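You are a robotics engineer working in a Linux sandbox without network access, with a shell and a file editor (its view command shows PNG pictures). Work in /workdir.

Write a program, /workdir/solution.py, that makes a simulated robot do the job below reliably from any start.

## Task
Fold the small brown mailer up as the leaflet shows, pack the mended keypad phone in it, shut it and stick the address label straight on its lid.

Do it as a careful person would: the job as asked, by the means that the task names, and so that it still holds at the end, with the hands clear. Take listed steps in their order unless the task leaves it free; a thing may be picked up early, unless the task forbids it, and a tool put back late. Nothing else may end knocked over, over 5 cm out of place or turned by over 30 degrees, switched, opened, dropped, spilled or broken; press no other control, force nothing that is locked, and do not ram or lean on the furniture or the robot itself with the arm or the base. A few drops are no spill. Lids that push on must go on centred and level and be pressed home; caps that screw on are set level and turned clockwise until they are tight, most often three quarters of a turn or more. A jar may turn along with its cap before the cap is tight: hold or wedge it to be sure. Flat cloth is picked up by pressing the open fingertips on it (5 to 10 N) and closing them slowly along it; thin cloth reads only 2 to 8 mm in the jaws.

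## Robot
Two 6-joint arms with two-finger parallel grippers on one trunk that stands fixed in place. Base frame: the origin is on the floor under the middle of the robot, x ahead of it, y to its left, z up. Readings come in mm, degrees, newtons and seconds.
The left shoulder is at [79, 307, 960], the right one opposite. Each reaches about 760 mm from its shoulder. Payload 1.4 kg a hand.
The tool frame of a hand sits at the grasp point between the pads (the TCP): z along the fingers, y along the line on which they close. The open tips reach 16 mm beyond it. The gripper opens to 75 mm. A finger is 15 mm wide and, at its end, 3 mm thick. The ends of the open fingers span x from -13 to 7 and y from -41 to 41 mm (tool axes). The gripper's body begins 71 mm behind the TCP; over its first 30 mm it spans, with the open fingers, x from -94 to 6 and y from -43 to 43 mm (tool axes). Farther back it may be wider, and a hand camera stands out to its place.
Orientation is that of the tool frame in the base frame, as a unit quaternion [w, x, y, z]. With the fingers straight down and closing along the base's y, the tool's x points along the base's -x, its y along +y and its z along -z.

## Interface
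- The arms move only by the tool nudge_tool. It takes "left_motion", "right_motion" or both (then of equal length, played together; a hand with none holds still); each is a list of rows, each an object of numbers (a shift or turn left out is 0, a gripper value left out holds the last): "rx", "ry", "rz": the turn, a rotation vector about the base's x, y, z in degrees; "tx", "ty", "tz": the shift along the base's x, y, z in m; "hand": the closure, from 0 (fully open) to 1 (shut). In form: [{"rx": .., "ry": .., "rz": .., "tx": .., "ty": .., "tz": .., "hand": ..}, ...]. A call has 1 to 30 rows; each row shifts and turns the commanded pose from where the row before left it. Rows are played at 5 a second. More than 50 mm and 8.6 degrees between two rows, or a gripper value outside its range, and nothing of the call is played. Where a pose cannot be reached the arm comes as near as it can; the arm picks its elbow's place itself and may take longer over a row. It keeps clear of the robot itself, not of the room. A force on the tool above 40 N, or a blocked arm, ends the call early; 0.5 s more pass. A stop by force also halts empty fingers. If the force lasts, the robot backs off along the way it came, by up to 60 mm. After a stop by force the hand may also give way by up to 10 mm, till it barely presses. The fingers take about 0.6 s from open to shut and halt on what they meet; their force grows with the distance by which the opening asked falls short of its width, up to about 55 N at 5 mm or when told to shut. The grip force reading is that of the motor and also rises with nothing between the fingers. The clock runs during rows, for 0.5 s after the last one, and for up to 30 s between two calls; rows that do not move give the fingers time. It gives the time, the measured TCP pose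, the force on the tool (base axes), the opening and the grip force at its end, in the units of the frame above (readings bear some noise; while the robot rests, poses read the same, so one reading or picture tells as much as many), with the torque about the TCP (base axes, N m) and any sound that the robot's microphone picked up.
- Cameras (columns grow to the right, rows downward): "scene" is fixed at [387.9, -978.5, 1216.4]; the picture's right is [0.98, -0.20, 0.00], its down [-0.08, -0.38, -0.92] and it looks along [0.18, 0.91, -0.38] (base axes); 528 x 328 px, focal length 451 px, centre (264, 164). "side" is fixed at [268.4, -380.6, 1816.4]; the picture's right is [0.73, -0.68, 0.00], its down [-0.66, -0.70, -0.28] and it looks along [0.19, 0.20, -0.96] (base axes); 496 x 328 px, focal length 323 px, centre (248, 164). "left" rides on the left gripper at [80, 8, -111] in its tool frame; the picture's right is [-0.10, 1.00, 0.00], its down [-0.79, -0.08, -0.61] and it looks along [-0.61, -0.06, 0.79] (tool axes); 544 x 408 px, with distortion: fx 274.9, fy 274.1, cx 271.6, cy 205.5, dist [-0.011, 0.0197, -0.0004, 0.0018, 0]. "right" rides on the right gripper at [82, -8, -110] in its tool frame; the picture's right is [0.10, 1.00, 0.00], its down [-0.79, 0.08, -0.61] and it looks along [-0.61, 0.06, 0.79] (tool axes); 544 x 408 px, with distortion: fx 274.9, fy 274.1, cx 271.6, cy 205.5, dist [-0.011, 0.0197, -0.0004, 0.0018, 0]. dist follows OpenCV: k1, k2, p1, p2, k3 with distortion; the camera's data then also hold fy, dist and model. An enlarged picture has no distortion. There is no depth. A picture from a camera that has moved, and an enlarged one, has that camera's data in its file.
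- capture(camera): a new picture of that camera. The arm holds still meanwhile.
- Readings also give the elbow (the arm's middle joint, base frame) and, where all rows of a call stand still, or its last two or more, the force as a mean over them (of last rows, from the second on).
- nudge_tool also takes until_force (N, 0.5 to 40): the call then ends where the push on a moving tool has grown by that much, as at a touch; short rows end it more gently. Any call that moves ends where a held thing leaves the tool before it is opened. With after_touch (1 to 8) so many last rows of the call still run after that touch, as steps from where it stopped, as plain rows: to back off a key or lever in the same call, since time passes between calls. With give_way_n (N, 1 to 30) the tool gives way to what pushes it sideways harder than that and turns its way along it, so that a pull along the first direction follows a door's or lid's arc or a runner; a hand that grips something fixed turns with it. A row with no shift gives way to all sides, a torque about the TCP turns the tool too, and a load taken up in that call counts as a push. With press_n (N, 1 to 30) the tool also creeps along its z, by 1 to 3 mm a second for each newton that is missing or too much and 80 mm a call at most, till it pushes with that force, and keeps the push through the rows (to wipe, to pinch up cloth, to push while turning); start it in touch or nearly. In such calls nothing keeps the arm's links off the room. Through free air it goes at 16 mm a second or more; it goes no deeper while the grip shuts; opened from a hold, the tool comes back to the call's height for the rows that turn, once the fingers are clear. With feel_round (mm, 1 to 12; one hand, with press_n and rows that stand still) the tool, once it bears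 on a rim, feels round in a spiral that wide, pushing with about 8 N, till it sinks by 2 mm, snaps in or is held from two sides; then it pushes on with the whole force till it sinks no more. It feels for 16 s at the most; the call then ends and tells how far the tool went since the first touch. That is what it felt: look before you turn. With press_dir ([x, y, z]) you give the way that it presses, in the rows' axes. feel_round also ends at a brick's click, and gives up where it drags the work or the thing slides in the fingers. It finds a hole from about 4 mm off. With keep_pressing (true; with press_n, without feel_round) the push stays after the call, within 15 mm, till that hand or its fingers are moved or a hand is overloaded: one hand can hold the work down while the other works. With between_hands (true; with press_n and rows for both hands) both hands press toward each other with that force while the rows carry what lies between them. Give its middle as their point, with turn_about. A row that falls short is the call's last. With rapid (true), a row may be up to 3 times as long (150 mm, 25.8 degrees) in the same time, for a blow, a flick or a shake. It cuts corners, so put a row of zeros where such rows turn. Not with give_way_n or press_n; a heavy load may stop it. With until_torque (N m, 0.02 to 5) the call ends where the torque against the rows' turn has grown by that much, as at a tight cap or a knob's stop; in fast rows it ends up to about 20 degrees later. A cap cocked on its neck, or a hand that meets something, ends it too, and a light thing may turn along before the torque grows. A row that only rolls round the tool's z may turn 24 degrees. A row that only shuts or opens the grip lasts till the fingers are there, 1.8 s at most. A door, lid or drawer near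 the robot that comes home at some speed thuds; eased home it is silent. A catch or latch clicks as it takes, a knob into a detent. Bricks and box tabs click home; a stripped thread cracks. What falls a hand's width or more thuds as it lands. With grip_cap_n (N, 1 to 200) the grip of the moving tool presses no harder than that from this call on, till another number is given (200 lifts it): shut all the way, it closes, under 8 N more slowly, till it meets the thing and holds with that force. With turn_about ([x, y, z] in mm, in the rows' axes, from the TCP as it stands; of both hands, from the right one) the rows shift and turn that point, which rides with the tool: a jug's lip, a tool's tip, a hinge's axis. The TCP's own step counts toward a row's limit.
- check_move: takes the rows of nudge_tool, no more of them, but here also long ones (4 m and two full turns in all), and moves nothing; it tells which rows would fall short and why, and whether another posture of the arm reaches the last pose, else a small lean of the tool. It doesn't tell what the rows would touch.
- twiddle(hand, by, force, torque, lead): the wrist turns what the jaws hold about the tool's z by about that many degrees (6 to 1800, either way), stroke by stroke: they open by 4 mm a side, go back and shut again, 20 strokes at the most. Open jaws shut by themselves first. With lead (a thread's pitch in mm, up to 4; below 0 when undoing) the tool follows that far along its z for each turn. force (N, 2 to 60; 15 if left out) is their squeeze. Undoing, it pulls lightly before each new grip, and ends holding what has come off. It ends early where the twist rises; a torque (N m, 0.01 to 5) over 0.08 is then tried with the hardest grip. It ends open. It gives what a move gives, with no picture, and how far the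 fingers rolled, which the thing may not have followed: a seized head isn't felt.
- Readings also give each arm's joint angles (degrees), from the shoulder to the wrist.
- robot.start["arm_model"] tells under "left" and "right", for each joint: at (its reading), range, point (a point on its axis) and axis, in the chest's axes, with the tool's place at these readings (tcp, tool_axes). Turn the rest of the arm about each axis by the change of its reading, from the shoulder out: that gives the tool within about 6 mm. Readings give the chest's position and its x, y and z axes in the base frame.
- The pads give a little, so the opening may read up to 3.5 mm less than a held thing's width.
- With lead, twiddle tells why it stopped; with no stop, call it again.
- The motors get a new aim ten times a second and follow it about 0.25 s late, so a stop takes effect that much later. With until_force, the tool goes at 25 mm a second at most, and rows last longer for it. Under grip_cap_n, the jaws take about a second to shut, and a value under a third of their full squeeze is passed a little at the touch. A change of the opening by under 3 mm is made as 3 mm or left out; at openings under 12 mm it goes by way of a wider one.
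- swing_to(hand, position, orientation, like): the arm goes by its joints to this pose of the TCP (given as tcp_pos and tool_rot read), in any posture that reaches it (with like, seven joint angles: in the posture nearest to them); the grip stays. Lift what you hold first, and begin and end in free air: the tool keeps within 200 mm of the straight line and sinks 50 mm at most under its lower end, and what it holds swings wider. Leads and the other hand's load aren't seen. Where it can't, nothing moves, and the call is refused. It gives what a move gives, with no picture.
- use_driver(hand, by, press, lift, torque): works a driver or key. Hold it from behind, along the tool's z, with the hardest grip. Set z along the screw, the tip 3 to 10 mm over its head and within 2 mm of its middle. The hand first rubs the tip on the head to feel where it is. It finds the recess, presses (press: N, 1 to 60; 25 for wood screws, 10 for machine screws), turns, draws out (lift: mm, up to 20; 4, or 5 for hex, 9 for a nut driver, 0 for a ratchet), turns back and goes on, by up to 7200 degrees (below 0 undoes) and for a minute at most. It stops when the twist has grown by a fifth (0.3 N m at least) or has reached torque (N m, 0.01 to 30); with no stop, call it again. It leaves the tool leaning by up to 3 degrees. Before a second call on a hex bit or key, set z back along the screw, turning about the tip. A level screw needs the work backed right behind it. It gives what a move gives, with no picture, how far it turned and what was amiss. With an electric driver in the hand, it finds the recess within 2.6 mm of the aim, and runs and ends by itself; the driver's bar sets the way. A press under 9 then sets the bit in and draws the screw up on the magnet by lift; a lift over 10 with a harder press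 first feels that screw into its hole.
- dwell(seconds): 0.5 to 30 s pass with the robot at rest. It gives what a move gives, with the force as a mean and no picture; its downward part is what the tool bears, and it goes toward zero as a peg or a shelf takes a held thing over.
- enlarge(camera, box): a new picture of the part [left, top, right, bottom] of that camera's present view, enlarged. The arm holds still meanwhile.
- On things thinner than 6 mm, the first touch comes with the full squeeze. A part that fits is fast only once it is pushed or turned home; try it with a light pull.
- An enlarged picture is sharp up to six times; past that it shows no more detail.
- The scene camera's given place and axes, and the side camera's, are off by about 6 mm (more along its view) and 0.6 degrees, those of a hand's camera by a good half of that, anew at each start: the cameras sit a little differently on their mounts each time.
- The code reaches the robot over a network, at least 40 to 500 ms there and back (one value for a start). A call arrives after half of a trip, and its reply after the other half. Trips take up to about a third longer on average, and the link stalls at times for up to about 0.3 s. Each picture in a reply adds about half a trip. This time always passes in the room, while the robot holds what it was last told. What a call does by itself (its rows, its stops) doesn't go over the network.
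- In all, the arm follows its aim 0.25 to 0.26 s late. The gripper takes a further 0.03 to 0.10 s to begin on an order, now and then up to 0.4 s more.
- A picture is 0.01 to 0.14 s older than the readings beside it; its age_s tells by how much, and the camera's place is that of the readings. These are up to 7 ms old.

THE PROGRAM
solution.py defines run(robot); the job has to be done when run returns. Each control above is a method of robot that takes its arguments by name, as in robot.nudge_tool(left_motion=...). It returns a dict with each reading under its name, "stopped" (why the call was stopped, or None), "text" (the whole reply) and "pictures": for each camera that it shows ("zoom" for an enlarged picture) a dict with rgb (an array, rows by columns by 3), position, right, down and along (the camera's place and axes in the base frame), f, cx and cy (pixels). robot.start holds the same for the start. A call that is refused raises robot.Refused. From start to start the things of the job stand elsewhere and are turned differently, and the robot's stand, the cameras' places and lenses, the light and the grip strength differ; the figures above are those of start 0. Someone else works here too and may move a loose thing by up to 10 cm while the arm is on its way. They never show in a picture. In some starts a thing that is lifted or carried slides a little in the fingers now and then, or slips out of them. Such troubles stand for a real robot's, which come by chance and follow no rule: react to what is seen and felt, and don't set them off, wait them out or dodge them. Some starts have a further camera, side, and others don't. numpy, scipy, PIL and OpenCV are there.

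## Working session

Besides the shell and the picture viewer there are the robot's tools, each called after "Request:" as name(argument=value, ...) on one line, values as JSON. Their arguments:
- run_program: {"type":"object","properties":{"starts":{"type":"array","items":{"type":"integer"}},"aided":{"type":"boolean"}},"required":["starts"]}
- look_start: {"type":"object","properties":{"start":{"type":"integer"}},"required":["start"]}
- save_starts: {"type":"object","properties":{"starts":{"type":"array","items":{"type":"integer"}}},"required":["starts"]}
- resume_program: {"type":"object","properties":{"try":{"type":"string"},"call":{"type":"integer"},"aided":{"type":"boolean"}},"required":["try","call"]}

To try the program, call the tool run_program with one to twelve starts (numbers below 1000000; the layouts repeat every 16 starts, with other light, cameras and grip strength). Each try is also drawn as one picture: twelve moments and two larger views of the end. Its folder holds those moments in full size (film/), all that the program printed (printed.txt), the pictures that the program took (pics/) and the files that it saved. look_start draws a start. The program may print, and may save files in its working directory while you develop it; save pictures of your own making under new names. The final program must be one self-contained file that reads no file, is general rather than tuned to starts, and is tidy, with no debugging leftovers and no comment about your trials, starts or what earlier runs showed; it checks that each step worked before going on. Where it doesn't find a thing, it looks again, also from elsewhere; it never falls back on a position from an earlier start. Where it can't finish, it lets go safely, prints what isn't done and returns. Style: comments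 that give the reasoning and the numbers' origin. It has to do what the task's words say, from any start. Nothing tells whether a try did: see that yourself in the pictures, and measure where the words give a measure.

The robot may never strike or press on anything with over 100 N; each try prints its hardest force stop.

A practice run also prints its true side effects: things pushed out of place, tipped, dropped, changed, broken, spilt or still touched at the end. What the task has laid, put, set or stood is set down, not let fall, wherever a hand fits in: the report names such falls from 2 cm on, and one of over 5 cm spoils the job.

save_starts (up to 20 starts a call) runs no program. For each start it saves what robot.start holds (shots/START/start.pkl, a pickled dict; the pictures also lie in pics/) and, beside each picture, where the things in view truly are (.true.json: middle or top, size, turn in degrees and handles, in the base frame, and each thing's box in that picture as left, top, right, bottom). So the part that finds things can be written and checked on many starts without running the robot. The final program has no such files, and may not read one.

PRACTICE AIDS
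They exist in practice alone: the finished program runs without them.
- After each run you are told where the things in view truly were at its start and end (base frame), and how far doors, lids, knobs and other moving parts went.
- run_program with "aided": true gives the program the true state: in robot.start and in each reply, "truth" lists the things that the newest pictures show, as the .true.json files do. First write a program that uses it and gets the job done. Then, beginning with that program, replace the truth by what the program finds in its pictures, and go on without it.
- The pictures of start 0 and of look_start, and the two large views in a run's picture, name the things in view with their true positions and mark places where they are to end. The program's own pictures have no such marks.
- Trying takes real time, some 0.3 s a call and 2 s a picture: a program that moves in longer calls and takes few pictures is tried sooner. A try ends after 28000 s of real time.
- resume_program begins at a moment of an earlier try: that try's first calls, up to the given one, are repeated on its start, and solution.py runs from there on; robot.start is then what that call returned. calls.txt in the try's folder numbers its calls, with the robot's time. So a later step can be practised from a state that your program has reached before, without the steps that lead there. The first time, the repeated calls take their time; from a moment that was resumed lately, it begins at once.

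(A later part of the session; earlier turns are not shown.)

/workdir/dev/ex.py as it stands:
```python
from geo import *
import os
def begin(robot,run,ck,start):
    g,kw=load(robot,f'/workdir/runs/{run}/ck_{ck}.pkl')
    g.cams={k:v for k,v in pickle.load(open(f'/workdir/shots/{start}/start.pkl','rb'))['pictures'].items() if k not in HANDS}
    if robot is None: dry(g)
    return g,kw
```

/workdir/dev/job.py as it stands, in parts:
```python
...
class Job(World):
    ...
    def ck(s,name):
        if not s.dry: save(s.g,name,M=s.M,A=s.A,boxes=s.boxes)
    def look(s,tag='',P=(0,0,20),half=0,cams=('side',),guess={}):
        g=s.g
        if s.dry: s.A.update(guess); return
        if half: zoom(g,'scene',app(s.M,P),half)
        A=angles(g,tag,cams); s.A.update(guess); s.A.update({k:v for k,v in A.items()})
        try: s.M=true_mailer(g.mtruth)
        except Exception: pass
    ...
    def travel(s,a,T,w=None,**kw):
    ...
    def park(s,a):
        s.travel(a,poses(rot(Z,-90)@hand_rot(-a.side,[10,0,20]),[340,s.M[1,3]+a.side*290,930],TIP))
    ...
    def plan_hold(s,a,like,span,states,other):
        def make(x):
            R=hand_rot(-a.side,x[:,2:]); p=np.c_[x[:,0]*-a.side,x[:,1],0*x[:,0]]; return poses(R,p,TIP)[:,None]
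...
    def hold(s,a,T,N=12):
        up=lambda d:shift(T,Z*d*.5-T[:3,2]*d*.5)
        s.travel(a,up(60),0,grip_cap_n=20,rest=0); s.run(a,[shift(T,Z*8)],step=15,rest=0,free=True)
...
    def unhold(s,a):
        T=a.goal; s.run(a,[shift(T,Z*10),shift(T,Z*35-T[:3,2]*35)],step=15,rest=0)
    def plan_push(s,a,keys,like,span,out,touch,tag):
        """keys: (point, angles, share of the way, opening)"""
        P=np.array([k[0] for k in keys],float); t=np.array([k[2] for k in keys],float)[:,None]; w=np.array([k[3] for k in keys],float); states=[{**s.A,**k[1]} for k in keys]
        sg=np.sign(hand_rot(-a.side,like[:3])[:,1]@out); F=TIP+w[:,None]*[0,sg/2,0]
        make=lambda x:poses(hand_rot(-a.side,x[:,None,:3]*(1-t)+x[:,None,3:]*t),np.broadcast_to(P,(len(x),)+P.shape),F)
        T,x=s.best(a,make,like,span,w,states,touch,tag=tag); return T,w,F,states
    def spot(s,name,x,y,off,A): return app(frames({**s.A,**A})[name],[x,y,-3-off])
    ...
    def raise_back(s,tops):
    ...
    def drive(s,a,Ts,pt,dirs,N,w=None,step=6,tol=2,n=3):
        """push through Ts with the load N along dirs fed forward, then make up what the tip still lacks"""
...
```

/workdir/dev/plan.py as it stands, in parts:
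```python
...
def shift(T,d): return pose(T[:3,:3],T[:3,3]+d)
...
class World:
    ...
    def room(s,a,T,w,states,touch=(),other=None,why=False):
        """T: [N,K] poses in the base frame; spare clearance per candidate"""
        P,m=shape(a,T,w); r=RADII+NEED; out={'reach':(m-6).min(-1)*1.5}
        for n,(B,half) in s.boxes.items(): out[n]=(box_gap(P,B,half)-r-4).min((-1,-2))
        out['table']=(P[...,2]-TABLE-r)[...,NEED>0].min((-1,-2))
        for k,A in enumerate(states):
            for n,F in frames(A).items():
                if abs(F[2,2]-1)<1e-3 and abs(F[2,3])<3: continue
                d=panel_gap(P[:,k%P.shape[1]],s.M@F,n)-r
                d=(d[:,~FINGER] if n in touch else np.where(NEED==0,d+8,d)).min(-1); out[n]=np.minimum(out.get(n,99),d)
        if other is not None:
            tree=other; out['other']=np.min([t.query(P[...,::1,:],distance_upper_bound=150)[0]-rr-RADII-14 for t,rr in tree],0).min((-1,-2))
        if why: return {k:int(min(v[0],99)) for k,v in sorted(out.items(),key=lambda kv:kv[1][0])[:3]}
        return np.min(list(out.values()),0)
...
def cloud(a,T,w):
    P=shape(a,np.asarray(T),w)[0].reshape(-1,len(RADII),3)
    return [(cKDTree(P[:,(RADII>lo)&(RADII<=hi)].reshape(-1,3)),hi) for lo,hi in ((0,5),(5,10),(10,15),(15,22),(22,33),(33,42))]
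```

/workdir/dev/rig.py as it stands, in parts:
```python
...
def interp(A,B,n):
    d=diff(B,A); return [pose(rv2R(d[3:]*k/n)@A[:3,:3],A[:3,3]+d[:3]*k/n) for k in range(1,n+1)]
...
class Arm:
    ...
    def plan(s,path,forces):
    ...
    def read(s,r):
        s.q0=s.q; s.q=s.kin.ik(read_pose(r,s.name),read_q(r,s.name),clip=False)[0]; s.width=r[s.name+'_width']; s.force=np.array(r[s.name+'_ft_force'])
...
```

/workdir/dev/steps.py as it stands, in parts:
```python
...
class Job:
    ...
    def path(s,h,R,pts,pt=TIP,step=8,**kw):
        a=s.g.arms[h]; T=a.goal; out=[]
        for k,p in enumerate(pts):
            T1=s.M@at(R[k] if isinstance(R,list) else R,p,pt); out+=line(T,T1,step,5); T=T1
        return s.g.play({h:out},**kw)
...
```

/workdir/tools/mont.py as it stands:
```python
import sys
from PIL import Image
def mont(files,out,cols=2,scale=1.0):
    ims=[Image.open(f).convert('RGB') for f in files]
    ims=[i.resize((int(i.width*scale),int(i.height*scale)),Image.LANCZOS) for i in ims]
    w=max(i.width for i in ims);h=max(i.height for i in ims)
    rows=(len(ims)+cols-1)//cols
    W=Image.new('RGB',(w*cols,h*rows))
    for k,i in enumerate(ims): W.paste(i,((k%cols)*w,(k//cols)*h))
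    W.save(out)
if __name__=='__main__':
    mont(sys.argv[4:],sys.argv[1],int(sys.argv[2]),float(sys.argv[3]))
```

```bash
cd /workdir; cat dev/job.py; cat tools/dry.sh tools/last.sh
```

```text
from plan import *
SPIN=lambda v:(v+150)%360-150
class Job(World):
    def __init__(s,g,M,A=None,boxes=None):
        World.__init__(s,M); s.g=g; s.A=dict(A or {}); s.boxes.update(boxes or {}); s.dry=g.robot is None
    def ck(s,name):
        if not s.dry: save(s.g,name,M=s.M,A=s.A,boxes=s.boxes)
    def look(s,tag='',P=(0,0,20),half=0,cams=('side',),guess={}):
        g=s.g
        if s.dry: s.A.update(guess); return
        if half: zoom(g,'scene',app(s.M,P),half)
        A=angles(g,tag,cams); s.A.update(guess); s.A.update({k:v for k,v in A.items()})
        try: s.M=true_mailer(g.mtruth)
        except Exception: pass
    def tip(s,h,pt=TIP): return app(inv(s.M)@s.g.arms[h].pose(),pt)
    def mate(s,a): return s.g.arms[HANDS[a.name=='left']]
    def travel(s,a,T,w=None,**kw):
        w0=75*(1-a.grip); w=w0 if w is None else w; o=s.mate(a); other=cloud(o,[o.goal],75*(1-o.grip)); B=rot(Z,-90)
        def vec(T):
            e=Rot.from_matrix(B.T@T[:3,:3]@FRONT.T).as_euler('XYZ',degrees=True)[[1,0,2]]*[a.side*-1,1,-a.side]; e[2]=SPIN(e[2]); return np.r_[app(T,TIP),e]
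        u,v=vec(a.goal),vec(T); routes=[]
        for top in (0,800,850,900,960):
            for out in (0,80,160):
                for near in (0,90):
                    p,q=u.copy(),v.copy(); p[2]=max(p[2],top); q[2]=max(q[2],top); m=(p+q)/2+[-near,a.side*out,0,0,0,0]; routes.append([u,p,m,q,v])
        routes=np.array(routes); t=np.linspace(0,1,5)[1:,None]
        X=(routes[:,:-1,None]*(1-t)+routes[:,1:,None]*t).reshape(len(routes),-1,6)
        build=lambda X:poses(B@hand_rot(-a.side,X[...,3:]),X[...,:3],TIP)
        ws=np.r_[[w0]*4,np.linspace(w0,w,8),[w]*4]
        V=s.room(a,build(X),ws,[s.A]*16,other=other); L=np.linalg.norm(np.diff(routes[...,:3],axis=1),axis=-1).sum(1)
        k=np.argmax(np.minimum(V,8)-L/100)
        if V[k]<0: log('  !! travel',a.name,s.room(a,build(X[k:k+1]),ws,[s.A]*16,other=other,why=True))
        path=[]; gr=[]; W=[w0,w0,(w+w0)/2,w,w]
        for i,(p,q) in enumerate(zip(routes[k],routes[k][1:])):
            n=int(np.ceil(max(np.linalg.norm((q-p)[:3])/35,np.abs(q-p)[3:].sum()/8)))
            if n: path+=list(build(np.linspace(p,q,n+1)[1:])); gr+=list(np.linspace(W[i],W[i+1],n+1)[1:])
        if path: s.g.play({a.name:path},grip={a.name:gr[:-1]+[w]},**kw)
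    def run(s,a,Ts,step=8,turn=5,w=None,force=None,**kw):
        T=a.goal; path=[]; gr=[]; w0=75*(1-a.grip); w=np.broadcast_to(w0 if w is None else w,len(Ts)); F=[]
        for k,T1 in enumerate(Ts):
            seg=line(T,T1,step,turn); path+=seg; gr+=list(np.linspace(w0,w[k],len(seg)+1)[1:]); T=T1; w0=w[k]
        return s.g.play({a.name:path},grip={a.name:gr},force={} if force is None else {a.name:force},**{'free':False,**kw})
    def park(s,a):
        s.travel(a,poses(rot(Z,-90)@hand_rot(-a.side,[10,0,20]),[340,s.M[1,3]+a.side*290,930],TIP))
    def arm(s,side): return s.g.arms[HANDS[side>0]]
    def plan_hold(s,a,like,span,states,other):
        def make(x):
            R=hand_rot(-a.side,x[:,2:]); p=np.c_[x[:,0]*-a.side,x[:,1],0*x[:,0]]; return poses(R,p,TIP)[:,None]
        T,x=s.best(a,make,like,span,0,states,other=other,tag='hold'); return T[0]
    def hold(s,a,T,N=12):
        up=lambda d:shift(T,Z*d*.5-T[:3,2]*d*.5)
        s.travel(a,up(60),0,grip_cap_n=20,rest=0); s.run(a,[shift(T,Z*8)],step=15,rest=0,free=True)
        s.run(a,[shift(T,Z)],step=4,force=[0,0,-N]); log('  hold',s.tip(a.name),a.tip(),a.force)
    def unhold(s,a):
        T=a.goal; s.run(a,[shift(T,Z*10),shift(T,Z*35-T[:3,2]*35)],step=15,rest=0)
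    def plan_push(s,a,keys,like,span,out,touch,tag):
        """keys: (point, angles, share of the way, opening)"""
        P=np.array([k[0] for k in keys],float); t=np.array([k[2] for k in keys],float)[:,None]; w=np.array([k[3] for k in keys],float); states=[{**s.A,**k[1]} for k in keys]
        sg=np.sign(hand_rot(-a.side,like[:3])[:,1]@out); F=TIP+w[:,None]*[0,sg/2,0]
        make=lambda x:poses(hand_rot(-a.side,x[:,None,:3]*(1-t)+x[:,None,3:]*t),np.broadcast_to(P,(len(x),)+P.shape),F)
        T,x=s.best(a,make,like,span,w,states,touch,tag=tag); return T,w,F,states
    def spot(s,name,x,y,off,A): return app(frames({**s.A,**A})[name],[x,y,-3-off])
    def report(s,a,T,F): log('  at',s.tip(a.name,F),'want',app(inv(s.M)@T,F),a.force)
    def pinch(s,a,edge,out,r,b,squeeze=22,press=22,tilt=29,slide=10,inward=4,see=0,n=7):
        g=s.g; h=a.name; out=np.array([*out,0.]); E0=pose(np.stack([np.cross(-out,Z),-out,Z],1),[*edge,0]); E=s.M@E0
        flip=np.sign(E0[:3,0]@[a.side*-1,-1,0]); inner=lambda w:np.array([0,-flip*w/2,16]); tip=lambda pt:app(inv(E)@a.pose(),pt)
        def rots(t,lean): return Rot.from_euler('XY',np.stack(np.broadcast_arrays(-t,lean),-1).reshape(-1,2),degrees=True).as_matrix()@tool([0,0,-1],x=[flip,0,0])
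        e0=r*(1-np.cos(b*RAD)); y0=e0+71
        make=lambda x:E0@poses(rots(np.array([-2.5,tilt,tilt/2]),x).reshape(len(x),3,3,3),np.broadcast_to([[0,y0,0],[0,y0-12,0],[0,y0-12,50.]],(len(x),3,3)),inner(np.array(75)))
        lean=s.best(a,make,[0],[30],75,[s.A]*3,touch=('front','Lin','Rin','Ltop','Rtop'),tag='pinch',pull=8)[1][0]; RR=lambda t:rots(t,lean)[0]
        def show(tag):
            w=a.width; log(' ',tag,'inner',tip(inner(w)),'outer',tip(inner(-w)),'w',w,a.force,g.last[h+'_grip_force'])
        F=lambda n,share=1,f=0:[*(E[:3,1]*f-Z*n),*inner(68*share)]
        s.travel(a,E@at(RR(-2.5),[0,y0,50],inner(75)),75,grip_cap_n=200,rest=0)
        g.move({h:E@at(RR(-2.5),[0,y0,8],inner(75))},step=12)
        g.move({h:E@at(RR(-2.5),[0,y0,0],inner(75))},step=4,free=False,force={h:F(6,.3)})
        g.play({h:[a.goal]*3},grip={h:0},free=False,force={h:F(8,.4)},grip_cap_n=6); show('closed')
        w0=a.width if not s.dry else 68; y=tip(inner(-w0))[1] if not s.dry else e0; d=r*np.sin(b*RAD)+1.5
        path=[]; ws=[]; c=y+r*np.cos(b*RAD); yi0=y+w0
        for k in range(n+1):
            t=-2.5+(tilt+2.5)*k/n; yi=yi0-slide*k/n; th=np.radians(np.arange(b,100)); ey,ez=c-r*np.cos(th),r*np.sin(th)-1.5
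            j=np.argmin(np.abs((ey-yi)*np.sin(t*RAD)+ez*np.cos(t*RAD)-d)); w=(yi-ey[j])*np.cos(t*RAD)+ez[j]*np.sin(t*RAD)
            path.append(E@at(RR(t),[0,yi,0],inner(w))); ws.append(w-3)
        g.play({h:[path[0]]+path},grip={h:ws[:1]+ws},free=False,force={h:[F(press,.8)]+[F(press,1,inward)]*len(path)},grip_cap_n=squeeze); log('  aim',int(th[j]/RAD),np.round(ws)); show('tilt')
        s.look('pinched',(*edge,10),see)
        p=np.array([0,yi,0.]); w=ws[-1]
        if not s.dry: w=a.width; p=tip(inner(w)); p[2]=0
        g.play({h:[E@at(RR(t),p+[0,0,z],inner(v)) for v,z,t in ((w,2,tilt),(75,8,tilt))]},grip={h:[w,75]},free=False,rest=0)
        g.move({h:E@at(RR(tilt/2),p+[0,0,50],inner(75))},grip={h:75},step=20)
    def carry_phone(s,P0,P1):
        a=s.g.left; R=hand_rot(-1,[0,0,0]); 
        def grasp(P,flip): return P@pose(rot(Z,flip)@DOWN,[0,0,19])
        flip=max((0,180),key=lambda f:min(ik_many(a,grasp(P,f))[1] for P in (P0,P1))); G0,G1=grasp(P0,flip),grasp(P1,flip)
        s.travel(a,shift(G0,Z*70),75,grip_cap_n=200); s.run(a,[G0],step=12,free=True); s.run(a,[G0]*4,w=0,grip_cap_n=20); log('phone width',a.width)
        s.run(a,[shift(G0,Z*70),shift(G1,Z*70),shift(G1,Z*8)],step=20); s.run(a,[G1],step=3); s.run(a,[G1]*2,w=75); s.run(a,[shift(G1,Z*70)],step=20)
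        s.boxes['phone']=(pose(P1[:3,:3],P1[:3,3]+Z*8),np.array([56,24,9]))
    def drag2(s,goal,pts=((-115,10),(115,10)),N=4):
        g=s.g; M0=s.M; Rw={h:rot(Z,-90)@hand_rot(-g.arms[h].side,[15,0,20]) for h in HANDS}; p=dict(zip(HANDS,pts))
        W=lambda m,z:{h:at(Rw[h],app(m,[*p[h],z])) for h in HANDS}
        for h in HANDS: s.travel(g.arms[h],W(M0,50)[h],0,grip_cap_n=20,rest=0)
        g.move(W(M0,8),step=15,rest=0); g.move(W(M0,0),step=4,free=False,force={h:[0,0,-N] for h in HANDS})
        n=int(max(2,max(np.linalg.norm(W(goal,0)[h][:3,3]-W(M0,0)[h][:3,3]) for h in HANDS)/8)); t0={h:g.arms[h].tip() for h in HANDS}
        ms=[M0]+interp(M0,goal,n); F={}
        for h in HANDS:
            d=np.diff([app(m,[*p[h],0]) for m in ms],axis=0); F[h]=d/np.linalg.norm(d,axis=1)[:,None]*0.7*N+[0,0,-N]
        g.play({h:[W(m,0)[h] for m in ms[1:]] for h in HANDS},free=False,force=F)
        for h in HANDS: log('  drag',h,g.arms[h].tip()-t0[h],'want',app(goal,[*p[h],0])-app(M0,[*p[h],0]),g.arms[h].force)
        s.M=goal
        g.move({h:shift(g.arms[h].pose(),[0,0,10]) for h in HANDS},free=False,rest=0); g.move(W(goal,60),free=False)
    def raise_back(s,tops):
        a=s.g.left; o=s.g.right; top=max(tops); b=s.A.get('back',0); first=max(b,24); ths=np.linspace(first,top,8)
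        def key(th,X=-70,off=3,load=1):
            r=np.interp(th,[45,100],[95,44]); A={'back':th,'lid':load*max(0,r-48)/r*np.interp(th,[0,25,120],[0,24,42]),'Lwing':np.interp(th,[25,70],[22,0])}
            return s.spot('lid' if r>48 else 'back',X,54+r,off,A),A,min(1,(th-first)/(95-first)),0
        p=key(first)[0]; keys=[(p+[-75,0,0],{'back':60},0,0),(p,{'back':60},0,0)]+[key(th) for th in ths]
        keys+=[key(88,off=14),(key(88,-150,22)[0]+[0,0,35],*key(88)[1:])]
        T,w,F,st=s.plan_push(a,keys,[68,-15,0,55,0,0],[14,20,25,15,20,30],[0,1,0],('back','lid','Lbear'),'back')
        other=cloud(a,T,w); H=s.plan_hold(o,[30,0,35,25,60],[30,30,25,30,80],st[2:],other)
        s.travel(a,T[0],0,grip_cap_n=20)
        if b<24:
            f=s.A['front']; S=s.plan_hold(o,[35,-89,10,10,40],[0,0,20,20,60],[{}],other)
            s.travel(o,shift(S,Z*(35*np.sin(f*RAD)+25)),0,grip_cap_n=20); s.run(o,[shift(S,Z*2)],step=6,force=[0,0,-4]); s.look('seesaw',(0,60,50),80)
            s.run(a,T[1:2],step=14); s.run(o,[shift(S,Z*(35*np.sin(f*RAD)+25))],step=5); s.look('propped',(0,60,50),80)
            s.A['back']=first
        else: s.run(a,T[1:2],step=14)
        s.hold(o,H,14); s.look('held',(0,60,50),80); R=(inv(s.M)@T[-3])[:3,:3]
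        s.run(a,T[2:5]); s.report(a,T[4],TIP); s.look('',(0,60,70),80)
        for top in tops:
            k=int((ths<top).sum()); last=s.M@at(R,key(top)[0])
            s.run(a,list(T[5:2+k])+[last] if top==tops[0] else [last]); s.report(a,last,TIP); s.look('top %d'%top,(0,60,70),80*(top==tops[-1]))
            s.run(a,[s.M@at(R,s.spot('back',-70,98,8,{'back':top-45}))],step=12); s.look('rest',guess={'back':88,'lid':0,'Lwing':0})
        s.run(a,T[-1:],step=14); s.unhold(o)
    def edge_path(s,name,x,y,A,d,tilt,out):
        """tip point such that the pad meets the panel's edge d from the tip"""
        return s.spot(name,x,y,0,A)-d*(np.array(out)*np.sin(tilt*RAD)+Z*np.cos(tilt*RAD))
    def drive(s,a,Ts,pt,dirs,N,w=None,step=6,tol=2,n=3):
        """push through Ts with the load N along dirs fed forward, then make up what the tip still lacks"""
        T=a.goal; path=[]; gr=[]; F=[]; w0=75*(1-a.grip); w=np.broadcast_to(w0 if w is None else w,len(Ts)); N=np.broadcast_to(N,len(Ts)); f0=np.zeros(3)
        for k,T1 in enumerate(Ts):
            seg=line(T,T1,step,5); f=s.M[:3,:3]@dirs[k]*N[k]; path+=seg; gr+=list(np.linspace(w0,w[k],len(seg)+1)[1:]); F+=[[*x,*pt] for x in np.linspace(f0,f,len(seg)+1)[1:]]; T=T1; w0=w[k]; f0=f
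        s.g.play({a.name:path},grip={a.name:gr},force={a.name:F},free=False); u=s.M[:3,:3]@dirs[-1]; more=0; es=[]
        for _ in range(n+1):
            e=(app(T,pt)-app(a.pose(),pt))@u; es.append(e)
            if e<tol or s.dry or len(es)>n: break
            more+=min(e,12); s.g.play({a.name:[shift(T,u*more)]},force={a.name:F[-1]},free=False)
        log('  drive short',np.array(es),'err',s.M[:3,:3].T@(app(a.pose(),pt)-app(T,pt)),a.force,'holder',s.mate(a).tip(),s.mate(a).force)
    def push_front(s,side,tops,X=22):
        a=s.arm(side); o=s.mate(a); b=s.A['front']; X=X*side; out=np.array([0,-1.,0]); tilt=float(np.interp(b,[15,70],[36,10]))
        e=s.spot('front',X,-102,0,{}); d=min((e[2]-2)/np.cos(tilt*RAD),12); p0=s.edge_path('front',X,-102,{},d,tilt,out); top=max(tops); ths=np.linspace(b,top,9)
        def key(th):
            t=np.clip((th-b)/max(100-b,10),0,1); f=tilt*(1-t); A={'front':th}; dd=np.interp(th,[30,70],[d,max(d,12)])
            p=s.edge_path('front',X,-102,A,dd,f,out) if th<90-f else s.spot('front',X,-102+dd,0,A)
            return p,A,t,np.interp(th,[40,95],[75,36])
        w0=key(b)[3]; keys=[(p0+out*(d*.6+8)+Z*35,{},0,w0),(p0+out*(d*.6+8),{},0,w0)]+[key(th) for th in ths]
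        rest=.6*top-10; p,A,t,wr=key(rest); keys+=[(p+out*12,A,t,wr),(p+out*12+Z*35,A,t,wr)]
        T,w,F,st=s.plan_push(a,keys,[20,tilt,90,25,5,90],[15,0,0,20,5,0],out,('front',),'front')
        H=s.plan_hold(o,[10,20,25,-10,60],[30,20,20,25,80],st,cloud(a,T,w))
        s.travel(a,T[0],w0,grip_cap_n=200); s.hold(o,H,22); s.run(a,T[1:2],step=8); s.run(a,T[2:3],step=4); s.report(a,T[2],F[2])
        R0,R1=[(inv(s.M)@T[k])[:3,:3] for k in (2,-3)]; sg=np.sign(F[0][1])
        def state(th,off=0):
            p,A,t,w=key(th); R=rv2R(R2rv(R1@R0.T)*t)@R0; n=np.array([0,np.sin(th*RAD),np.cos(th*RAD)]); return s.M@at(R,p-n*off,TIP+[0,sg*w/2,0]),w,n
        for top in tops:
            K=[state(th) for th in np.linspace(b,top,int((top-b)/12)+2)[1:]]
            s.drive(a,[k[0] for k in K],TIP+[0,sg*K[-1][1]/2,0],[k[2] for k in K],np.minimum(np.arange(1,len(K)+1)*1,2),[k[1] for k in K]); s.look('top %d'%top,(0,-60,20),40*(top==tops[-1]))
            b=.58*(top-13)-4; K=[state(th,6) for th in np.linspace(top,b,5)[1:]]
            s.run(a,[k[0] for k in K],step=10,w=[k[1] for k in K]); s.look('rest',guess=A)
        s.run(a,[shift(a.goal,Z*40)],step=14); s.unhold(o)
#!/bin/bash
mkdir -p /tmp/dry; cd /tmp/dry; rm -f log.txt; touch log.txt; python3 -c "
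import sys; sys.path.insert(0,'/workdir'); import solution; solution.run(None)"; grep -E "${1:-!!|dry}" log.txt | head -${2:-30}
#!/bin/bash
# usage: last.sh [pattern] [cols] [scale]
cd /workdir; D=$(ls -d runs/* | tail -1); echo $D; cat $D/log.txt; tail -5 $D/printed.txt
[ -n "$1" ] && python3 tools/mont.py view/a.png ${2:-3} ${3:-1} $(ls $D/pics/*$1.png | grep -v '/000_')
exit 0
```

```bash
cd /workdir; cat dev/blank.py dev/geo.py; ls runs; ls view; ls runs/027*/ runs/027*/pics; cat runs/027*/log.txt; tail -30 runs/027*/printed.txt
```

```text
from base import *
from scipy.optimize import least_squares
# right half of the outline, from the front notch to the tuck flap's middle
HALF=[(0,-91.1),(5.6,-92.6),(9.6,-96.6),(11.1,-102),(90.8,-102),(90.8,-100),(114,-98.4),(140,-84.4),(140,-60.5),(137,-57.3),
      (137,-55.1),(142,-55.1),(142,-51.6),(194.3,-48.5),(194.3,-38),(196.4,-36.5),(196.4,-20.5),(194.3,-19),(194.3,19),(196.4,20.5),(196.4,36.5),(194.3,38),(194.3,48.5),(142,51.6),(142,55.1),(137,55.1),
      (137,57.3),(140,60.5),(140,84.4),(114,98.4),(90.8,100),(90.8,101.5),(83,101.5),(83,105.5),(89,106.8),(100,113.9),(109.6,126.3),(116.4,139.3),(121,149.3),(121,186.5),(82.4,200.2),(82.4,206.3),(77.5,206.3),(77.5,228.5),(75.2,235.8),(70.8,242),(64.6,246.2),(57.5,248.4),(0,248.4)]
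OUT=np.array(HALF+[(-x,y) for x,y in HALF[-2:0:-1]])
def samples(poly,step=4,closed=True):
    P=[];N=[]
    for a,b in zip(poly,np.roll(poly,-1,0)):
        L=np.linalg.norm(b-a)
        if L<5: continue
        t=(b-a)/L; n=max(1,int(L/step))
        for k in range(n): P.append(a+(b-a)*(k+.5)/n);N.append([t[1],-t[0]])
    return np.array(P),np.array(N)
def brown(rgb):
    f=rgb.astype(np.float32)+4
    return np.log(f[...,0]/f[...,2])
def bil(img,uv):
    return cv2.remap(img,uv[...,0].astype(np.float32),uv[...,1].astype(np.float32),cv2.INTER_LINEAR,borderMode=cv2.BORDER_REPLICATE)
def fit_cam(c,Tc,off=0.5,ret=False,outline=None):
    """Tc: camera pose in the blank frame (top face z=0)"""
    P,N=samples(OUT if outline is None else outline); P3=np.c_[P,0*P[:,0]]; Q3=np.c_[P+N,0*P[:,0]]; T3=np.c_[P+N[:,::-1]*[-1,1],0*P[:,0]]
    rgb=c['rgb'].astype(np.float32); H,W=rgb.shape[:2]
    B=cv2.GaussianBlur(brown(c['rgb']),(0,0),0.7); lum=cv2.GaussianBlur(rgb.mean(2),(0,0),1)
    dark=cv2.morphologyEx((rgb.max(2)<60).astype(np.uint8),cv2.MORPH_OPEN,np.ones((5,5))); dark=cv2.dilate(dark,np.ones((9,9))).astype(np.float32)
    D=cv2.GaussianBlur(rgb[...,0]-rgb[...,2],(0,0),0.6)
    for rng_ in (40,25,12,6,4,3,3):
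        uv,z=project(c,Tc,P3); t=project(c,Tc,T3)[0]-uv; t/=np.linalg.norm(t,axis=1)[:,None]; n=t[:,::-1]*[1,-1]
        n*=np.sign(((project(c,Tc,Q3)[0]-uv)*n).sum(1))[:,None]
        ok=(z>20)&(uv[:,0]>4)&(uv[:,0]<W-4)&(uv[:,1]>4)&(uv[:,1]<H-4)
        s=np.arange(-rng_-1,rng_+1.01,0.25); pts=uv[:,None]+s[None,:,None]*n[:,None]-off
        pr=bil(D,pts); g=(pr[:,:-8]-pr[:,8:]); g=g*(bil(dark,pts)[:,4:-4]<0.5); sm=s[4:-4]
        k=g.argmax(1); gm=g.max(1); w=np.clip(g-0.6*gm[:,None],0,None)*(np.abs(sm[None]-sm[k][:,None])<2.5); d=(w*sm).sum(1)/(w.sum(1)+1e-9)
        ok&=(gm>12)&(bil(dark,(uv+d[:,None]*n)[None])[0]<0.1)
        tgt=uv+d[:,None]*n
        def res(x): return ((project(c,Tc@pose(rv2R(x[3:]/200),x[:3]),P3[ok])[0]-tgt[ok])*n[ok]).sum(1)
        r=least_squares(res,np.zeros(6),loss='cauchy',f_scale=max(0.4,rng_/8))
        Tc=Tc@pose(rv2R(r.x[3:]/200),r.x[:3])
    e=res(r.x*0)
    fit_cam.info=r.jac.T@r.jac
    if ret: return Tc,P[ok],N[ok],e,np.abs(((project(c,Tc,Q3)[0]-uv)*n).sum(1))[ok]
    return Tc,np.median(np.abs(e)),ok.sum()
from rig import *
def hand_spheres(w=75):
    S=[]
    for sy in (-1,1):
        for z in (13,5,-5,-17,-30,-44,-60):
            th=3+(16-z)*0.2; x0=-13-max(0,4-z)*1.05 if z<10 else -5
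            for x in np.linspace(6-th/2,x0+th/2,int(max(2,(6-x0)/max(th,8)+1))): S.append([x,sy*(w/2+th/2),z,th/2+1])
    for x in (-80,-56,-32,-8):
        for y in (-36,-12,12,36): S.append([x,y,-82,15])
    for z in (-110,-135,-160,-185): S.append([-44,0,z,31])
    for x in (0,20,40,60): S.append([x,0,-113,7])
    S.append([88,0,-120,24])
    return np.array(S)
def body(a,q,w):
    T,pts,axs,_=a.kin.chain(q); S=hand_spheres(w); out=[np.c_[app(T,S[:,:3]),S[:,3]]]
    c=app(T,[-44,0,-169]); d=pts[4]-c; d-=T[:3,2]*(d@T[:3,2]); d/=np.linalg.norm(d)
    out.append([[*(c+d*50),33],[*(c+d*70),33],[*pts[3],42],[*((pts[3]+pts[4])/2),35]])
    out.append([[*(pts[3]+(pts[2]-pts[3])*t),40] for t in (.2,.4,.6,.8,1)])
    return np.vstack(out)
def gap(A,B): 
    D=np.linalg.norm(A[:,None,:3]-B[None,:,:3],axis=2)-A[:,None,3]-B[None,:,3]; i,j=np.unravel_index(D.argmin(),D.shape); return D[i,j],i,j
def reach(a,T):
    best=None
    for q0 in (np.radians([-35*a.side,20,100,60,90,0]),a.q):
        q,e=a.kin.ik(T,q0,iters=60)
        m=np.min(np.minimum(q-a.kin.lim[:,0],a.kin.lim[:,1]-q))/RAD-e
        if best is None or m>best[1]: best=(q,m)
        if e<1: break
    return best
class Dry:
    """stands in for the robot: reports reach and clearance only"""
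    class Refused(Exception): pass
def dry(g):
    def call(name,**kw):
        g.calls+=1
        if name=='nudge_tool':
            for a in g.arms.values(): a.q=a.qg.copy(); a.width=75*(1-a.grip); a.force=np.zeros(3)
            d,i,j=gap(*[body(a,a.q,a.width) for a in g.arms.values()])
            m=[np.min(np.minimum(a.q-a.kin.lim[:,0],a.kin.lim[:,1]-a.q))/RAD for a in g.arms.values()]
            if d<25 or min(m)<6: log('  dry #%d gap %.0f (%d,%d) margins %.0f %.0f'%(g.calls,d,i,j,*m),g.left.q/RAD,g.right.q/RAD)
        return dict(g.last,pictures={k:None for k in('left','right','side','scene','zoom')},truth=[],stopped=None)
    g.call=call
    for a in g.arms.values(): a.learn=lambda:0
def body_gap(B):
    return np.min(np.hypot(np.maximum(B[:,0]-170,0),np.maximum(B[:,2]-852,0))-B[:,3])
def quality(a,Ts,w=75,other=None):
    m=99
    for T in Ts:
        q,e=reach(a,T); B=body(a,q,w); m=min(m,e,body_gap(B))
        if other is not None: m=min(m,gap(B,other)[0]-8)
        if m<-5: break
    return m
from card import *
def hold_rot(side,lean,back,spin):
    """side +1: right hand. lean: body towards own side; back: body towards the robot; spin 0: camera towards the robot, 90: camera outwards"""
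    return rot([1,0,0],back)@rot([0,1,0],side*lean)@rot([0,0,1],side*spin)@tool([0,0,-1],x=[0,-1,0])
def rate(a,M,items,w=0,other=None,tipskip=14):
    """items: (tool pose in mailer frame, angles, panels to skip)"""
    out=dict(reach=99,body=99,card=99,other=99,table=99); worst=None
    for T,A,skip in items:
        q,e=reach(a,M@T); out['reach']=min(out['reach'],e)
        if e<-3: break
        B=body(a,q,w); out['body']=min(out['body'],body_gap(B))
        if other is not None: out['other']=min(out['other'],gap(B,other)[0])
        Bm=np.c_[app(inv(M),B[:,:3]),B[:,3]]; loc=app(inv(T),Bm[:,:3]); Bm=Bm[loc[:,2]<16-tipskip]
        out['table']=min(out['table'],(Bm[:,2]-Bm[:,3]+3).min())
        c=card_gap(Bm,A,skip); n=min(c,key=c.get)
        if c[n]<out['card']: out['card']=c[n]; worst=n
    return {k:int(v) for k,v in out.items()},worst
002_start5
003_start5
004_start0
005_start10
005_start13
005_start14
006_start10
007_start10
008_start10
009_start10
010_start10
011_start10
012_start10
013_start10
014_start10
015_start10
016_start10
017_start10
018_start10
019_start10
020_start10
021_start10
022_start10
023_start10
024_start10
025_start10
026_start10
027_start10
a.png
all_scene.png
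all_side.png
b.png
blank_rect.npy
pnp.pkl
runs/027_start10/:
calls.txt
ck_front.pkl
film
film.png
log.txt
pics
printed.txt
solution.py

runs/027_start10/pics:
189_side.json
189_side.png
200_side.json
200_side.png
202_side.json
202_side.png
208_side.json
208_side.png
210_side.json
210_side.png
213_side.json
213_side.png
216_side.json
216_side.png
221_side.json
221_side.png
223_side.json
223_side.png
229_zoom.json
229_zoom.png
230_side.json
230_side.png
232_side.json
232_side.png
  plan front right [20 33 90 25  5 90] {'front': 16, 'Rfear': 19, 'table': 22}
  plan hold left [ 17  25  34 -23  41] {'other': 10, 'table': 16, 'front': 17}
  hold [-21.8  25.2  -3.4] [430.2  55.2 739.6] [-2.1  1.8 24.9]
  at [ 17.2 -93.6   6.5] want [ 22.  -92.6   5. ] [-4.  -2.4  1.8]
  drive short [7.2 3.1 0.5] err [-5.3 -0.5  0.6] [-10.6  -5.3   1.3] holder [430.4  55.3 739.6] [ 0.7  0.9 24. ]
   [top 90 #160] ([411.0, 28.0, 741.0], -76.0, 0) Lin=20 front=84 | seen 12
   [rest #162] ([411.0, 28.0, 741.0], -76.0, 0) Lin=20 front=42 | seen 12
  drive short [14.6  8.8  2.9 -1. ] err [-3.6 -3.9 -8.8] [-12.7  -3.6   5.9] holder [430.4  55.2 739.5] [ 0.9  1.8 23.9]
   [top 120 #167] ([411.0, 28.0, 741.0], -76.0, 0) Lin=20 front=116 | seen 12
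   [rest #169] ([411.0, 28.0, 741.0], -76.0, 0) Lin=20 front=59 | seen 12
  drive short [9.7 1.8] err [-2.5 -0.4  2.1] [-9.9 -5.5  7.1] holder [430.4  55.3 739.6] [ 0.4  0.7 25.2]
   [top 140 #172] ([411.0, 28.0, 741.0], -76.0, 0) Lfear=-3 Lin=20 Rfear=-3 front=136 | seen 12
   [rest #174] ([411.0, 28.0, 741.0], -76.0, 0) Lfear=-1 Lin=20 Rfear=-1 front=70 | seen 12
  drive short [12.3  8.7  5.6  3.3] err [-3.2  2.2  4.6] [-4.6 -2.1 19.3] holder [430.5  55.2 739.5] [ 0.9  0.8 23. ]
   [top 155 #179] ([411.0, 28.0, 741.0], -76.0, 0) Lfear=-37 Lin=20 Rfear=-37 front=149 | seen 12
   [rest #181] ([411.0, 28.0, 741.0], -76.0, 0) Lfear=-27 Lin=20 Rfear=-27 front=85 | seen 12
  drive short [14.1  8.5  5.6  5. ] err [-3.9  5.3  6.2] [-9.5 -7.2 19.1] holder [430.6  55.2 739.5] [ 0.4  2.1 24.4]
   [top 168 #187] ([411.0, 28.0, 741.0], -76.0, 0) Lfear=-78 Lin=20 Rfear=-78 front=160 | seen 12
   [rest #189] ([411.0, 28.0, 741.0], -76.0, 0) Lfear=-40 Lin=20 Rfear=-40 front=93 | seen 12
== checkpoint front call 191 t 284.7
```

View /workdir/start0/pics/000_scene.png

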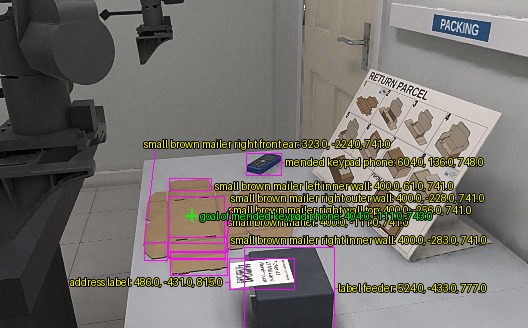

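```bash
cd /workdir; python3 tools/mont.py view/a.png 2 1.3 runs/027*/pics/229_zoom.png runs/027*/pics/232_side.png; cat shots/10/pics/000_side.true.json | head -c 3000; ls runs/002_start5/pics | head -30
```

```text
{"time_s": 0.0, "things": [{"name": "small brown mailer", "centre": [401.0, 29.0, 741.0], "size": [186.0, 108.0, 3.0], "yaw": -82.0, "tilt": 0, "foot_top_z": [740.0, 743.0], "box": [218, 145, 293, 210]}, {"name": "mended keypad phone", "centre": [525.0, 246.0, 748.0], "size": [112.0, 48.0, 17.0], "yaw": -43.0, "tilt": 0, "foot_top_z": [740.0, 757.0], "box": [154, 148, 183, 189]}, {"name": "small brown mailer inside", "top": [405.0, 29.0, 743.0], "size": [142.0, 81.0], "yaw": -82.0}, {"name": "address label", "centre": [524.0, -251.0, 815.0], "size": [60.0, 90.0, 0.0], "yaw": -97.0, "tilt": 0, "foot_top_z": [814.0, 816.0], "box": [311, 77, 341, 110]}, {"name": "small brown mailer left inner wall", "centre": [376.0, 199.0, 741.0], "handles": [[374.0, 214.0, 741.0]], "moves": "turns", "axis": [0.99, 0.14, 0.0], "pivot": [380.0, 175.0, 741.0], "now": 0.0, "shut_open": [90.0, 0.0], "box": [189, 190, 221, 227]}, {"name": "small brown mailer left wall top", "centre": [380.0, 172.0, 741.0], "moves": "turns", "axis": [0.99, 0.14, 0.0], "pivot": [381.0, 168.0, 741.0], "now": 0.0, "shut_open": [90.0, 0.0], "box": [202, 188, 223, 219]}, {"name": "label feeder", "centre": [562.0, -256.0, 777.0], "size": [120.0, 118.0, 75.0], "yaw": -97.0, "tilt": 0, "foot_top_z": [740.0, 815.0], "box": [293, 60, 346, 113]}, {"name": "small brown mailer left front ear", "centre": [309.0, 130.0, 741.0], "handles": [[310.0, 149.0, 741.0]], "moves": "turns", "axis": [0.99, 0.14, 0.0], "pivot": [310.0, 106.0, 741.0], "now": -0.0, "shut_open": [90.0, 0.0], "box": [225, 210, 247, 228]}, {"name":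 "small brown mailer left outer wall", "centre": [384.0, 145.0, 741.0], "moves": "turns", "axis": [0.99, 0.14, 0.0], "pivot": [387.0, 121.0, 741.0], "now": 0.0, "shut_open": [90.0, 0.0], "box": [203, 179, 238, 220]}, {"name": "small brown mailer right inner wall", "centre": [425.0, -141.0, 741.0], "handles": [[427.0, -157.0, 741.0]], "moves": "turns", "axis": [-0.99, -0.14, 0.0], "pivot": [421.0, -118.0, 741.0], "now": 0.0, "shut_open": [90.0, 0.0], "box": [288, 130, 320, 165]}, {"name": "small brown mailer right front ear", "centre": [341.0, -94.0, 741.0], "handles": [[347.0, -112.0, 741.0]], "moves": "turns", "axis": [-0.99, -0.14, 0.0], "pivot": [335.0, -72.0, 741.0], "now": -0.0, "shut_open": [90.0, 0.0], "box": [292, 168, 311, 189]}, {"name": "small brown mailer right wall top", "centre": [421.0, -115.0, 741.0], "moves": "turns", "axis": [-0.99, -0.14, 0.0], "pivot": [421.0, -111.0, 741.0], "now": 0.0, "shut_open": [90.0, 0.0], "box": [286, 137, 307, 166]}, {"name": "small brown mailer left back ear", "centre": [461.0, 151.0, 741.0], "handles": [[454.0, 169.0, 741.0]], "moves": "turns", "axis": [0.99, 0.14, 0.0], "pivot": [466.0, 129.0, 741.0], "now": 0.0, "shut_open": [90.0, 0.0], "box": [199, 165, 218, 185]}]}000_left.json
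000_left.png
000_right.json
000_right.png
000_scene.json
000_scene.png
000_side.json
000_side.png
001_zoom.json
001_zoom.png
```

View /workdir/view/a.png

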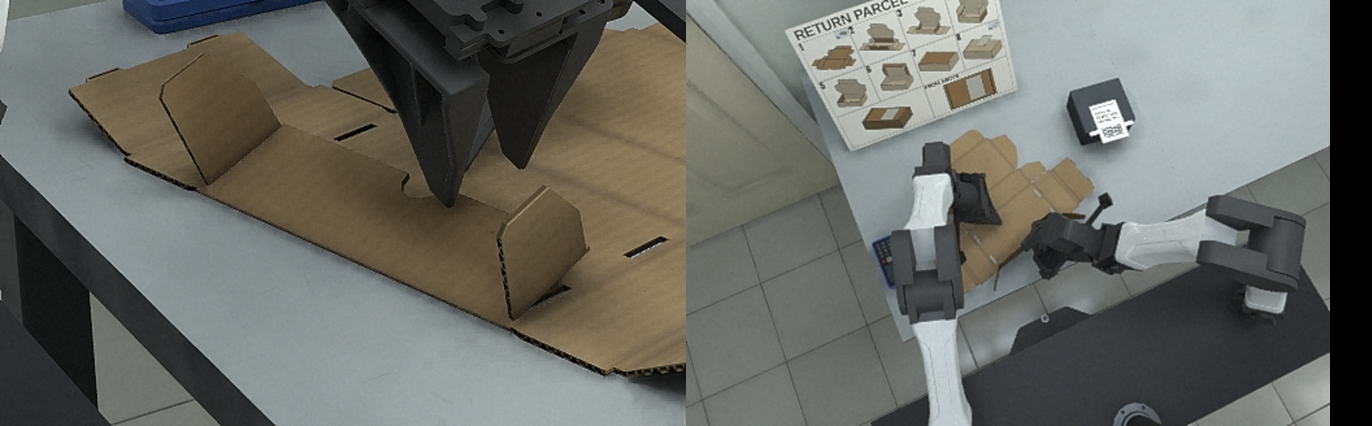

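```bash
cd /workdir; python3 - <<'E'
import re
s=open('dev/job.py').read()
i=s.index('    def raise_back'); j=s.index('    def edge_path')
s=s[:i]+'''    def raise_back(s,tops,X=-60,free=116):
        a=s.g.left; o=s.g.right; top=max(tops); b=s.A.get('back',0); first=max(b,24); ths=np.r_[np.linspace(first,free,7),(free+top)/2,top]
        def key(th,X=X,off=3,load=1):
            r=np.interp(th,[45,100],[95,53]); A={'back':th,'lid':load*(r-48)/r*np.interp(th,[0,25,120],[0,24,48]),'Lwing':np.interp(th,[25,70],[22,0])}
            return s.spot('lid',X,54+r,off,A),A,min(1,(th-first)/(110-first)),0
        p=key(first)[0]; keys=[(p+[-85,0,0],{'back':60},0,0),(p,{'back':60},0,0)]+[key(th) for th in ths]
        keys+=[key(78,off=14),(key(78,-150,22)[0]+[0,0,35],*key(78)[1:])]
        T,w,F,st=s.plan_push(a,keys,[68,-15,0,50,0,0],[14,20,25,20,25,30],[0,1,0],('back','lid','Lbear'),'back')
        other=cloud(a,T[:9],w[:9]); H=s.plan_hold(o,[-40,5,40,25,60],[20,20,25,30,80],st[2:9],other)
        s.travel(a,T[0],0,grip_cap_n=20)
        if b<24:
            f=s.A['front']; S=s.plan_hold(o,[35,-89,10,10,40],[0,0,20,20,60],[{}],other)
            s.travel(o,shift(S,Z*(35*np.sin(f*RAD)+25)),0,grip_cap_n=20); s.run(o,[shift(S,Z*2)],step=6,force=[0,0,-4]); s.look('seesaw')
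            s.run(a,T[1:2],step=14); s.run(o,[shift(S,Z*(35*np.sin(f*RAD)+25))],step=5); s.look('propped')
            s.A['back']=first
        else: s.run(a,T[1:2],step=14)
        s.hold(o,H,22); s.look('held',(0,60,50),80); R=(inv(s.M)@T[-3])[:3,:3]
        nrm=lambda th:np.array([0,-np.sin(th*RAD),np.cos(th*RAD)])
        s.drive(a,T[2:6],TIP,[nrm(t) for t in ths[:4]],1); s.look('')
        s.drive(a,T[6:9],TIP,[nrm(t) for t in ths[4:7]],2,f0=1); s.look('free',(0,60,70),80)
        s.unhold(o); s.look('unheld'); s.park(o); s.look('parked')
        for top in tops:
            tt=np.linspace(free,top,3)[1:]
            s.drive(a,[s.M@at(R,key(t)[0]) for t in tt],TIP,[nrm(t) for t in tt],2,f0=2); s.look('top %d'%top,(0,60,70),80*(top==tops[-1]))
        s.run(a,[s.M@at(R,key(t)[0]) for t in (120,100,80)]+[T[-2]],step=10); s.look('rest',guess={'back':78,'lid':0,'Lwing':0})
        s.run(a,T[-1:],step=14)
'''+s[j:]
s=s.replace("w=None,step=6,tol=2,n=3):","w=None,step=6,tol=2,n=3,f0=0):").replace("f0=np.zeros(3)\n","f0=s.M[:3,:3]@dirs[0]*f0\n")
open('dev/job.py','w').write(s)
s=open('dev/plan.py').read()
s=s.replace("d=(d[:,~FINGER] if n in touch else np.where(NEED==0,d+8,d)).min(-1)","d=(np.where(NEED==0,99,d+12*FINGER) if n in touch else np.where(NEED==0,d+8,d)).min(-1)")
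open('dev/plan.py','w').write(s)
E
cat > solution.py <<'E'
import sys; sys.path.insert(0,'/workdir/dev')
from job import *
def run(robot):
    g,kw=begin(robot,'025_start10','d',10); j=Job(g,**kw)
    j.raise_back([132,144]); j.ck('back')
E
tools/dry.sh 'plan|!!|room|aim'
```

```text
  plan back left [ 74 -21  -1  47  -4   1] {'phone': -9, 'Lwing': -8, 'table': -7}
  plan hold right [-37  -5  25  44  87] {'front': 10, 'tuck': 11, 'table': 11}
  !! travel left {'phone': -9, 'table': -7, 'reach': 10}
  plan hold right [ 35 -89  10  10  40] {'table': 25, 'trunk': 64, 'other': 80}
```

```bash
cd /workdir; sed -i 's/j.raise_back(\[132,144\])/j.raise_back([132,144],X=-69)/' solution.py; tools/dry.sh 'plan|!!|room|aim'
```

```text
  plan back left [ 73 -26   4  49  -7  -3] {'Lwing': -7, 'phone': -7, 'table': -6}
  plan hold right [-37  -5  25  44  87] {'front': 10, 'tuck': 11, 'table': 11}
  !! travel left {'phone': -7, 'table': -6, 'reach': 12}
  plan hold right [ 35 -89  10  10  40] {'table': 25, 'trunk': 64, 'other': 86}
```

Request:
resume_program(try="025_start10", call=150, aided=true)

```text
start 10: the program ran to its end; ended at 270 s after 31 calls; force stops 0; side effects: none; picture: runs/028_start10/film.png
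truly, at the start (base frame, mm): small brown mailer middle [401.0, 29.0, 741.0], turned -82.0 degrees; mended keypad phone middle [525.0, 246.0, 748.0], turned -43.0 degrees; small brown mailer inside top [405.0, 29.0, 743.0], turned -82.0 degrees; address label middle [524.0, -251.0, 815.0], turned -97.0 degrees; small brown mailer left inner wall middle [376.0, 199.0, 741.0], turned to 0.0 degrees (shut 90.0, open 0.0); small brown mailer left wall top middle [380.0, 172.0, 741.0], turned to 0.0 degrees (shut 90.0, open 0.0); label feeder middle [562.0, -256.0, 777.0], turned -97.0 degrees; small brown mailer left front ear middle [309.0, 130.0, 741.0], turned to -0.0 degrees (shut 90.0, open 0.0); small brown mailer left outer wall middle [384.0, 145.0, 741.0], turned to 0.0 degrees (shut 90.0, open 0.0); small brown mailer right inner wall middle [425.0, -141.0, 741.0], turned to 0.0 degrees (shut 90.0, open 0.0); small brown mailer right front ear middle [341.0, -94.0, 741.0], turned to -0.0 degrees (shut 90.0, open 0.0); small brown mailer right wall top middle [421.0, -115.0, 741.0], turned to 0.0 degrees (shut 90.0, open 0.0); small brown mailer left back ear middle [461.0, 151.0, 741.0], turned to 0.0 degrees (shut 90.0, open 0.0)
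truly, at the end (base frame, mm): small brown mailer middle [383.0, -14.0, 741.0], turned -76.0 degrees; mended keypad phone middle [448.0, 310.0, 748.0], turned 0.0 degrees; small brown mailer inside top [387.0, -13.0, 743.0], turned -76.0 degrees; address label middle [524.0, -251.0, 815.0], turned -97.0 degrees; small brown mailer left lid wing middle [474.0, 111.0, 820.0], turned to 5.5 degrees (shut 90.0, open 0.0); small brown mailer left back ear middle [421.0, 112.0, 759.0], turned to 0.8 degrees (shut 90.0, open 0.0); small brown mailer left inner wall middle [341.0, 150.0, 750.0], turned to 20.3 degrees (shut 90.0, open 0.0); small brown mailer left wall top middle [347.0, 126.0, 742.0], turned to 0.5 degrees (shut 90.0, open 0.0); small brown mailer left outer wall middle [354.0, 100.0, 742.0], turned to 0.4 degrees (shut 90.0, open 0.0); small brown mailer lid middle [499.0, 15.0, 818.0], turned to 0.6 degrees (shut 90.0, open 0.0); small brown mailer tuck flap middle [545.0, 27.0, 873.0], turned to 0.0 degrees (shut 90.0, open 0.0); small brown mailer back wall middle [451.0, 3.0, 760.0], turned to 48.9 degrees (shut 90.0, open 0.0); small brown mailer left front ear middle [282.0, 77.0, 749.0], turned to 0.1 degrees (shut 90.0, open 0.0); small brown mailer right inner wall middle [425.0, -179.0, 752.0], turned to 23.9 degrees (shut 90.0, open 0.0); small brown mailer right front ear middle [338.0, -143.0, 749.0], turned to 0.5 degrees (shut 90.0, open 0.0); small brown mailer right wall top middle [419.0, -155.0, 742.0], turned to 0.5 degrees (shut 90.0, open 0.0)
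truly, parts that move: small brown mailer left inner wall turns from 90 (shut) to 0 (open) degrees: 0 at the start, 0 to 20.3 on the way, 20.3 at the end; small brown mailer left wall top turns from 90 (shut) to 0 (open) degrees: 0 at the start, 0 to 0.5 on the way, 0.5 at the end; small brown mailer left front ear turns from 90 (shut) to 0 (open) degrees: -0 at the start, -0 to 0.1 on the way, 0.1 at the end; small brown mailer left outer wall turns from 90 (shut) to 0 (open) degrees: 0 at the start, 0 to 1 on the way, 0.4 at the end; small brown mailer right inner wall turns from 90 (shut) to 0 (open) degrees: 0 at the start, 0 to 23.9 on the way, 23.9 at the end; small brown mailer right front ear turns from 90 (shut) to 0 (open) degrees: -0 at the start, -0 to 0.5 on the way, 0.5 at the end; small brown mailer right wall top turns from 90 (shut) to 0 (open) degrees: 0 at the start, 0 to 0.6 on the way, 0.5 at the end; small brown mailer left back ear turns from 90 (shut) to 0 (open) degrees: 0 at the start, 0 to 0.8 on the way, 0.8 at the end
```

```bash
cd /workdir; tools/last.sh zoom 3 0.9
```

```text
runs/028_start10
  plan back left [ 73 -26   4  49  -7  -3] {'Lwing': -7, 'phone': -7, 'table': -6}
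  plan hold right [-37  -5  25  44  87] {'front': 10, 'tuck': 11, 'table': 11}
  !! travel left {'phone': -7, 'table': -6, 'reach': 12}
  plan hold right [ 35 -89  10  10  40] {'table': 25, 'trunk': 64, 'other': 86}
   [seesaw #154] ([410.0, 28.0, 755.0], -75.0, 14) Lin=20 Rin=23 front=14 | seen 12
   [propped #157] ([410.0, 25.0, 762.0], -77.0, 20) Lwing=1 front=18 | seen 12
  hold [-28.9 -17.9 -12.7] [386.   49.1 730.3] [-6.  -6.6 30.7]
   [held #162] ([403.0, 14.0, 741.0], -83.0, 0) Lin=20 Lout=1 Lwing=18 Rout=1 back=22 front=19 lid=7 | seen 12
  drive short [8.5 0. ] err [-5.7  0.3  0.8] [ 8.6  2.1 -3.5] holder [386.1  49.  730.2] [-6.2 -6.  30.7]
   [ #165] ([403.0, 14.0, 741.0], -83.0, 0) Lin=20 Lout=1 Lwing=12 Rout=1 back=72 front=19 lid=6 | seen 12
  drive short [6.2 1.8] err [-6.8  4.  -4.2] [ 7.2  4.  -1.6] holder [386.2  49.  730.2] [-6.1 -6.2 30.5]
   [free #169] ([403.0, 15.0, 741.0], -83.0, 0) Lin=20 Lout=1 Lwing=10 Rout=1 back=107 front=19 lid=2 | seen 12
   [unheld #171] ([377.0, -16.0, 741.0], -71.0, 0) Lin=20 Lwing=6 back=54 front=19 | seen 12
   [parked #173] ([377.0, -16.0, 741.0], -72.0, 0) Lin=20 Lwing=6 back=52 front=19 | seen 12
  drive short [-13.9] err [ -6.2 -10.3  -9.3] [0.4 1.3 2.9] holder [ 340.3 -307.8  931.2] [-5.3  0.6 -1.7]
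   [top 132 #175] ([377.0, -16.0, 741.0], -72.0, 0) Lin=20 Lwing=6 back=52 front=19 | seen 12
  drive short [-11.5] err [-6.3 -7.6 -8.7] [1.1 1.2 2.9] holder [ 340.5 -307.9  931.2] [-4.3  0.7 -1.6]
   [top 144 #178] ([377.0, -16.0, 741.0], -72.0, 0) Lin=20 Lwing=6 back=52 front=19 | seen 12
   [rest #180] ([385.0, -14.0, 755.0], -76.0, 14) Lin=20 Lwing=5 back=49 front=19 | seen 12
== checkpoint back call 181 t 269.6
```

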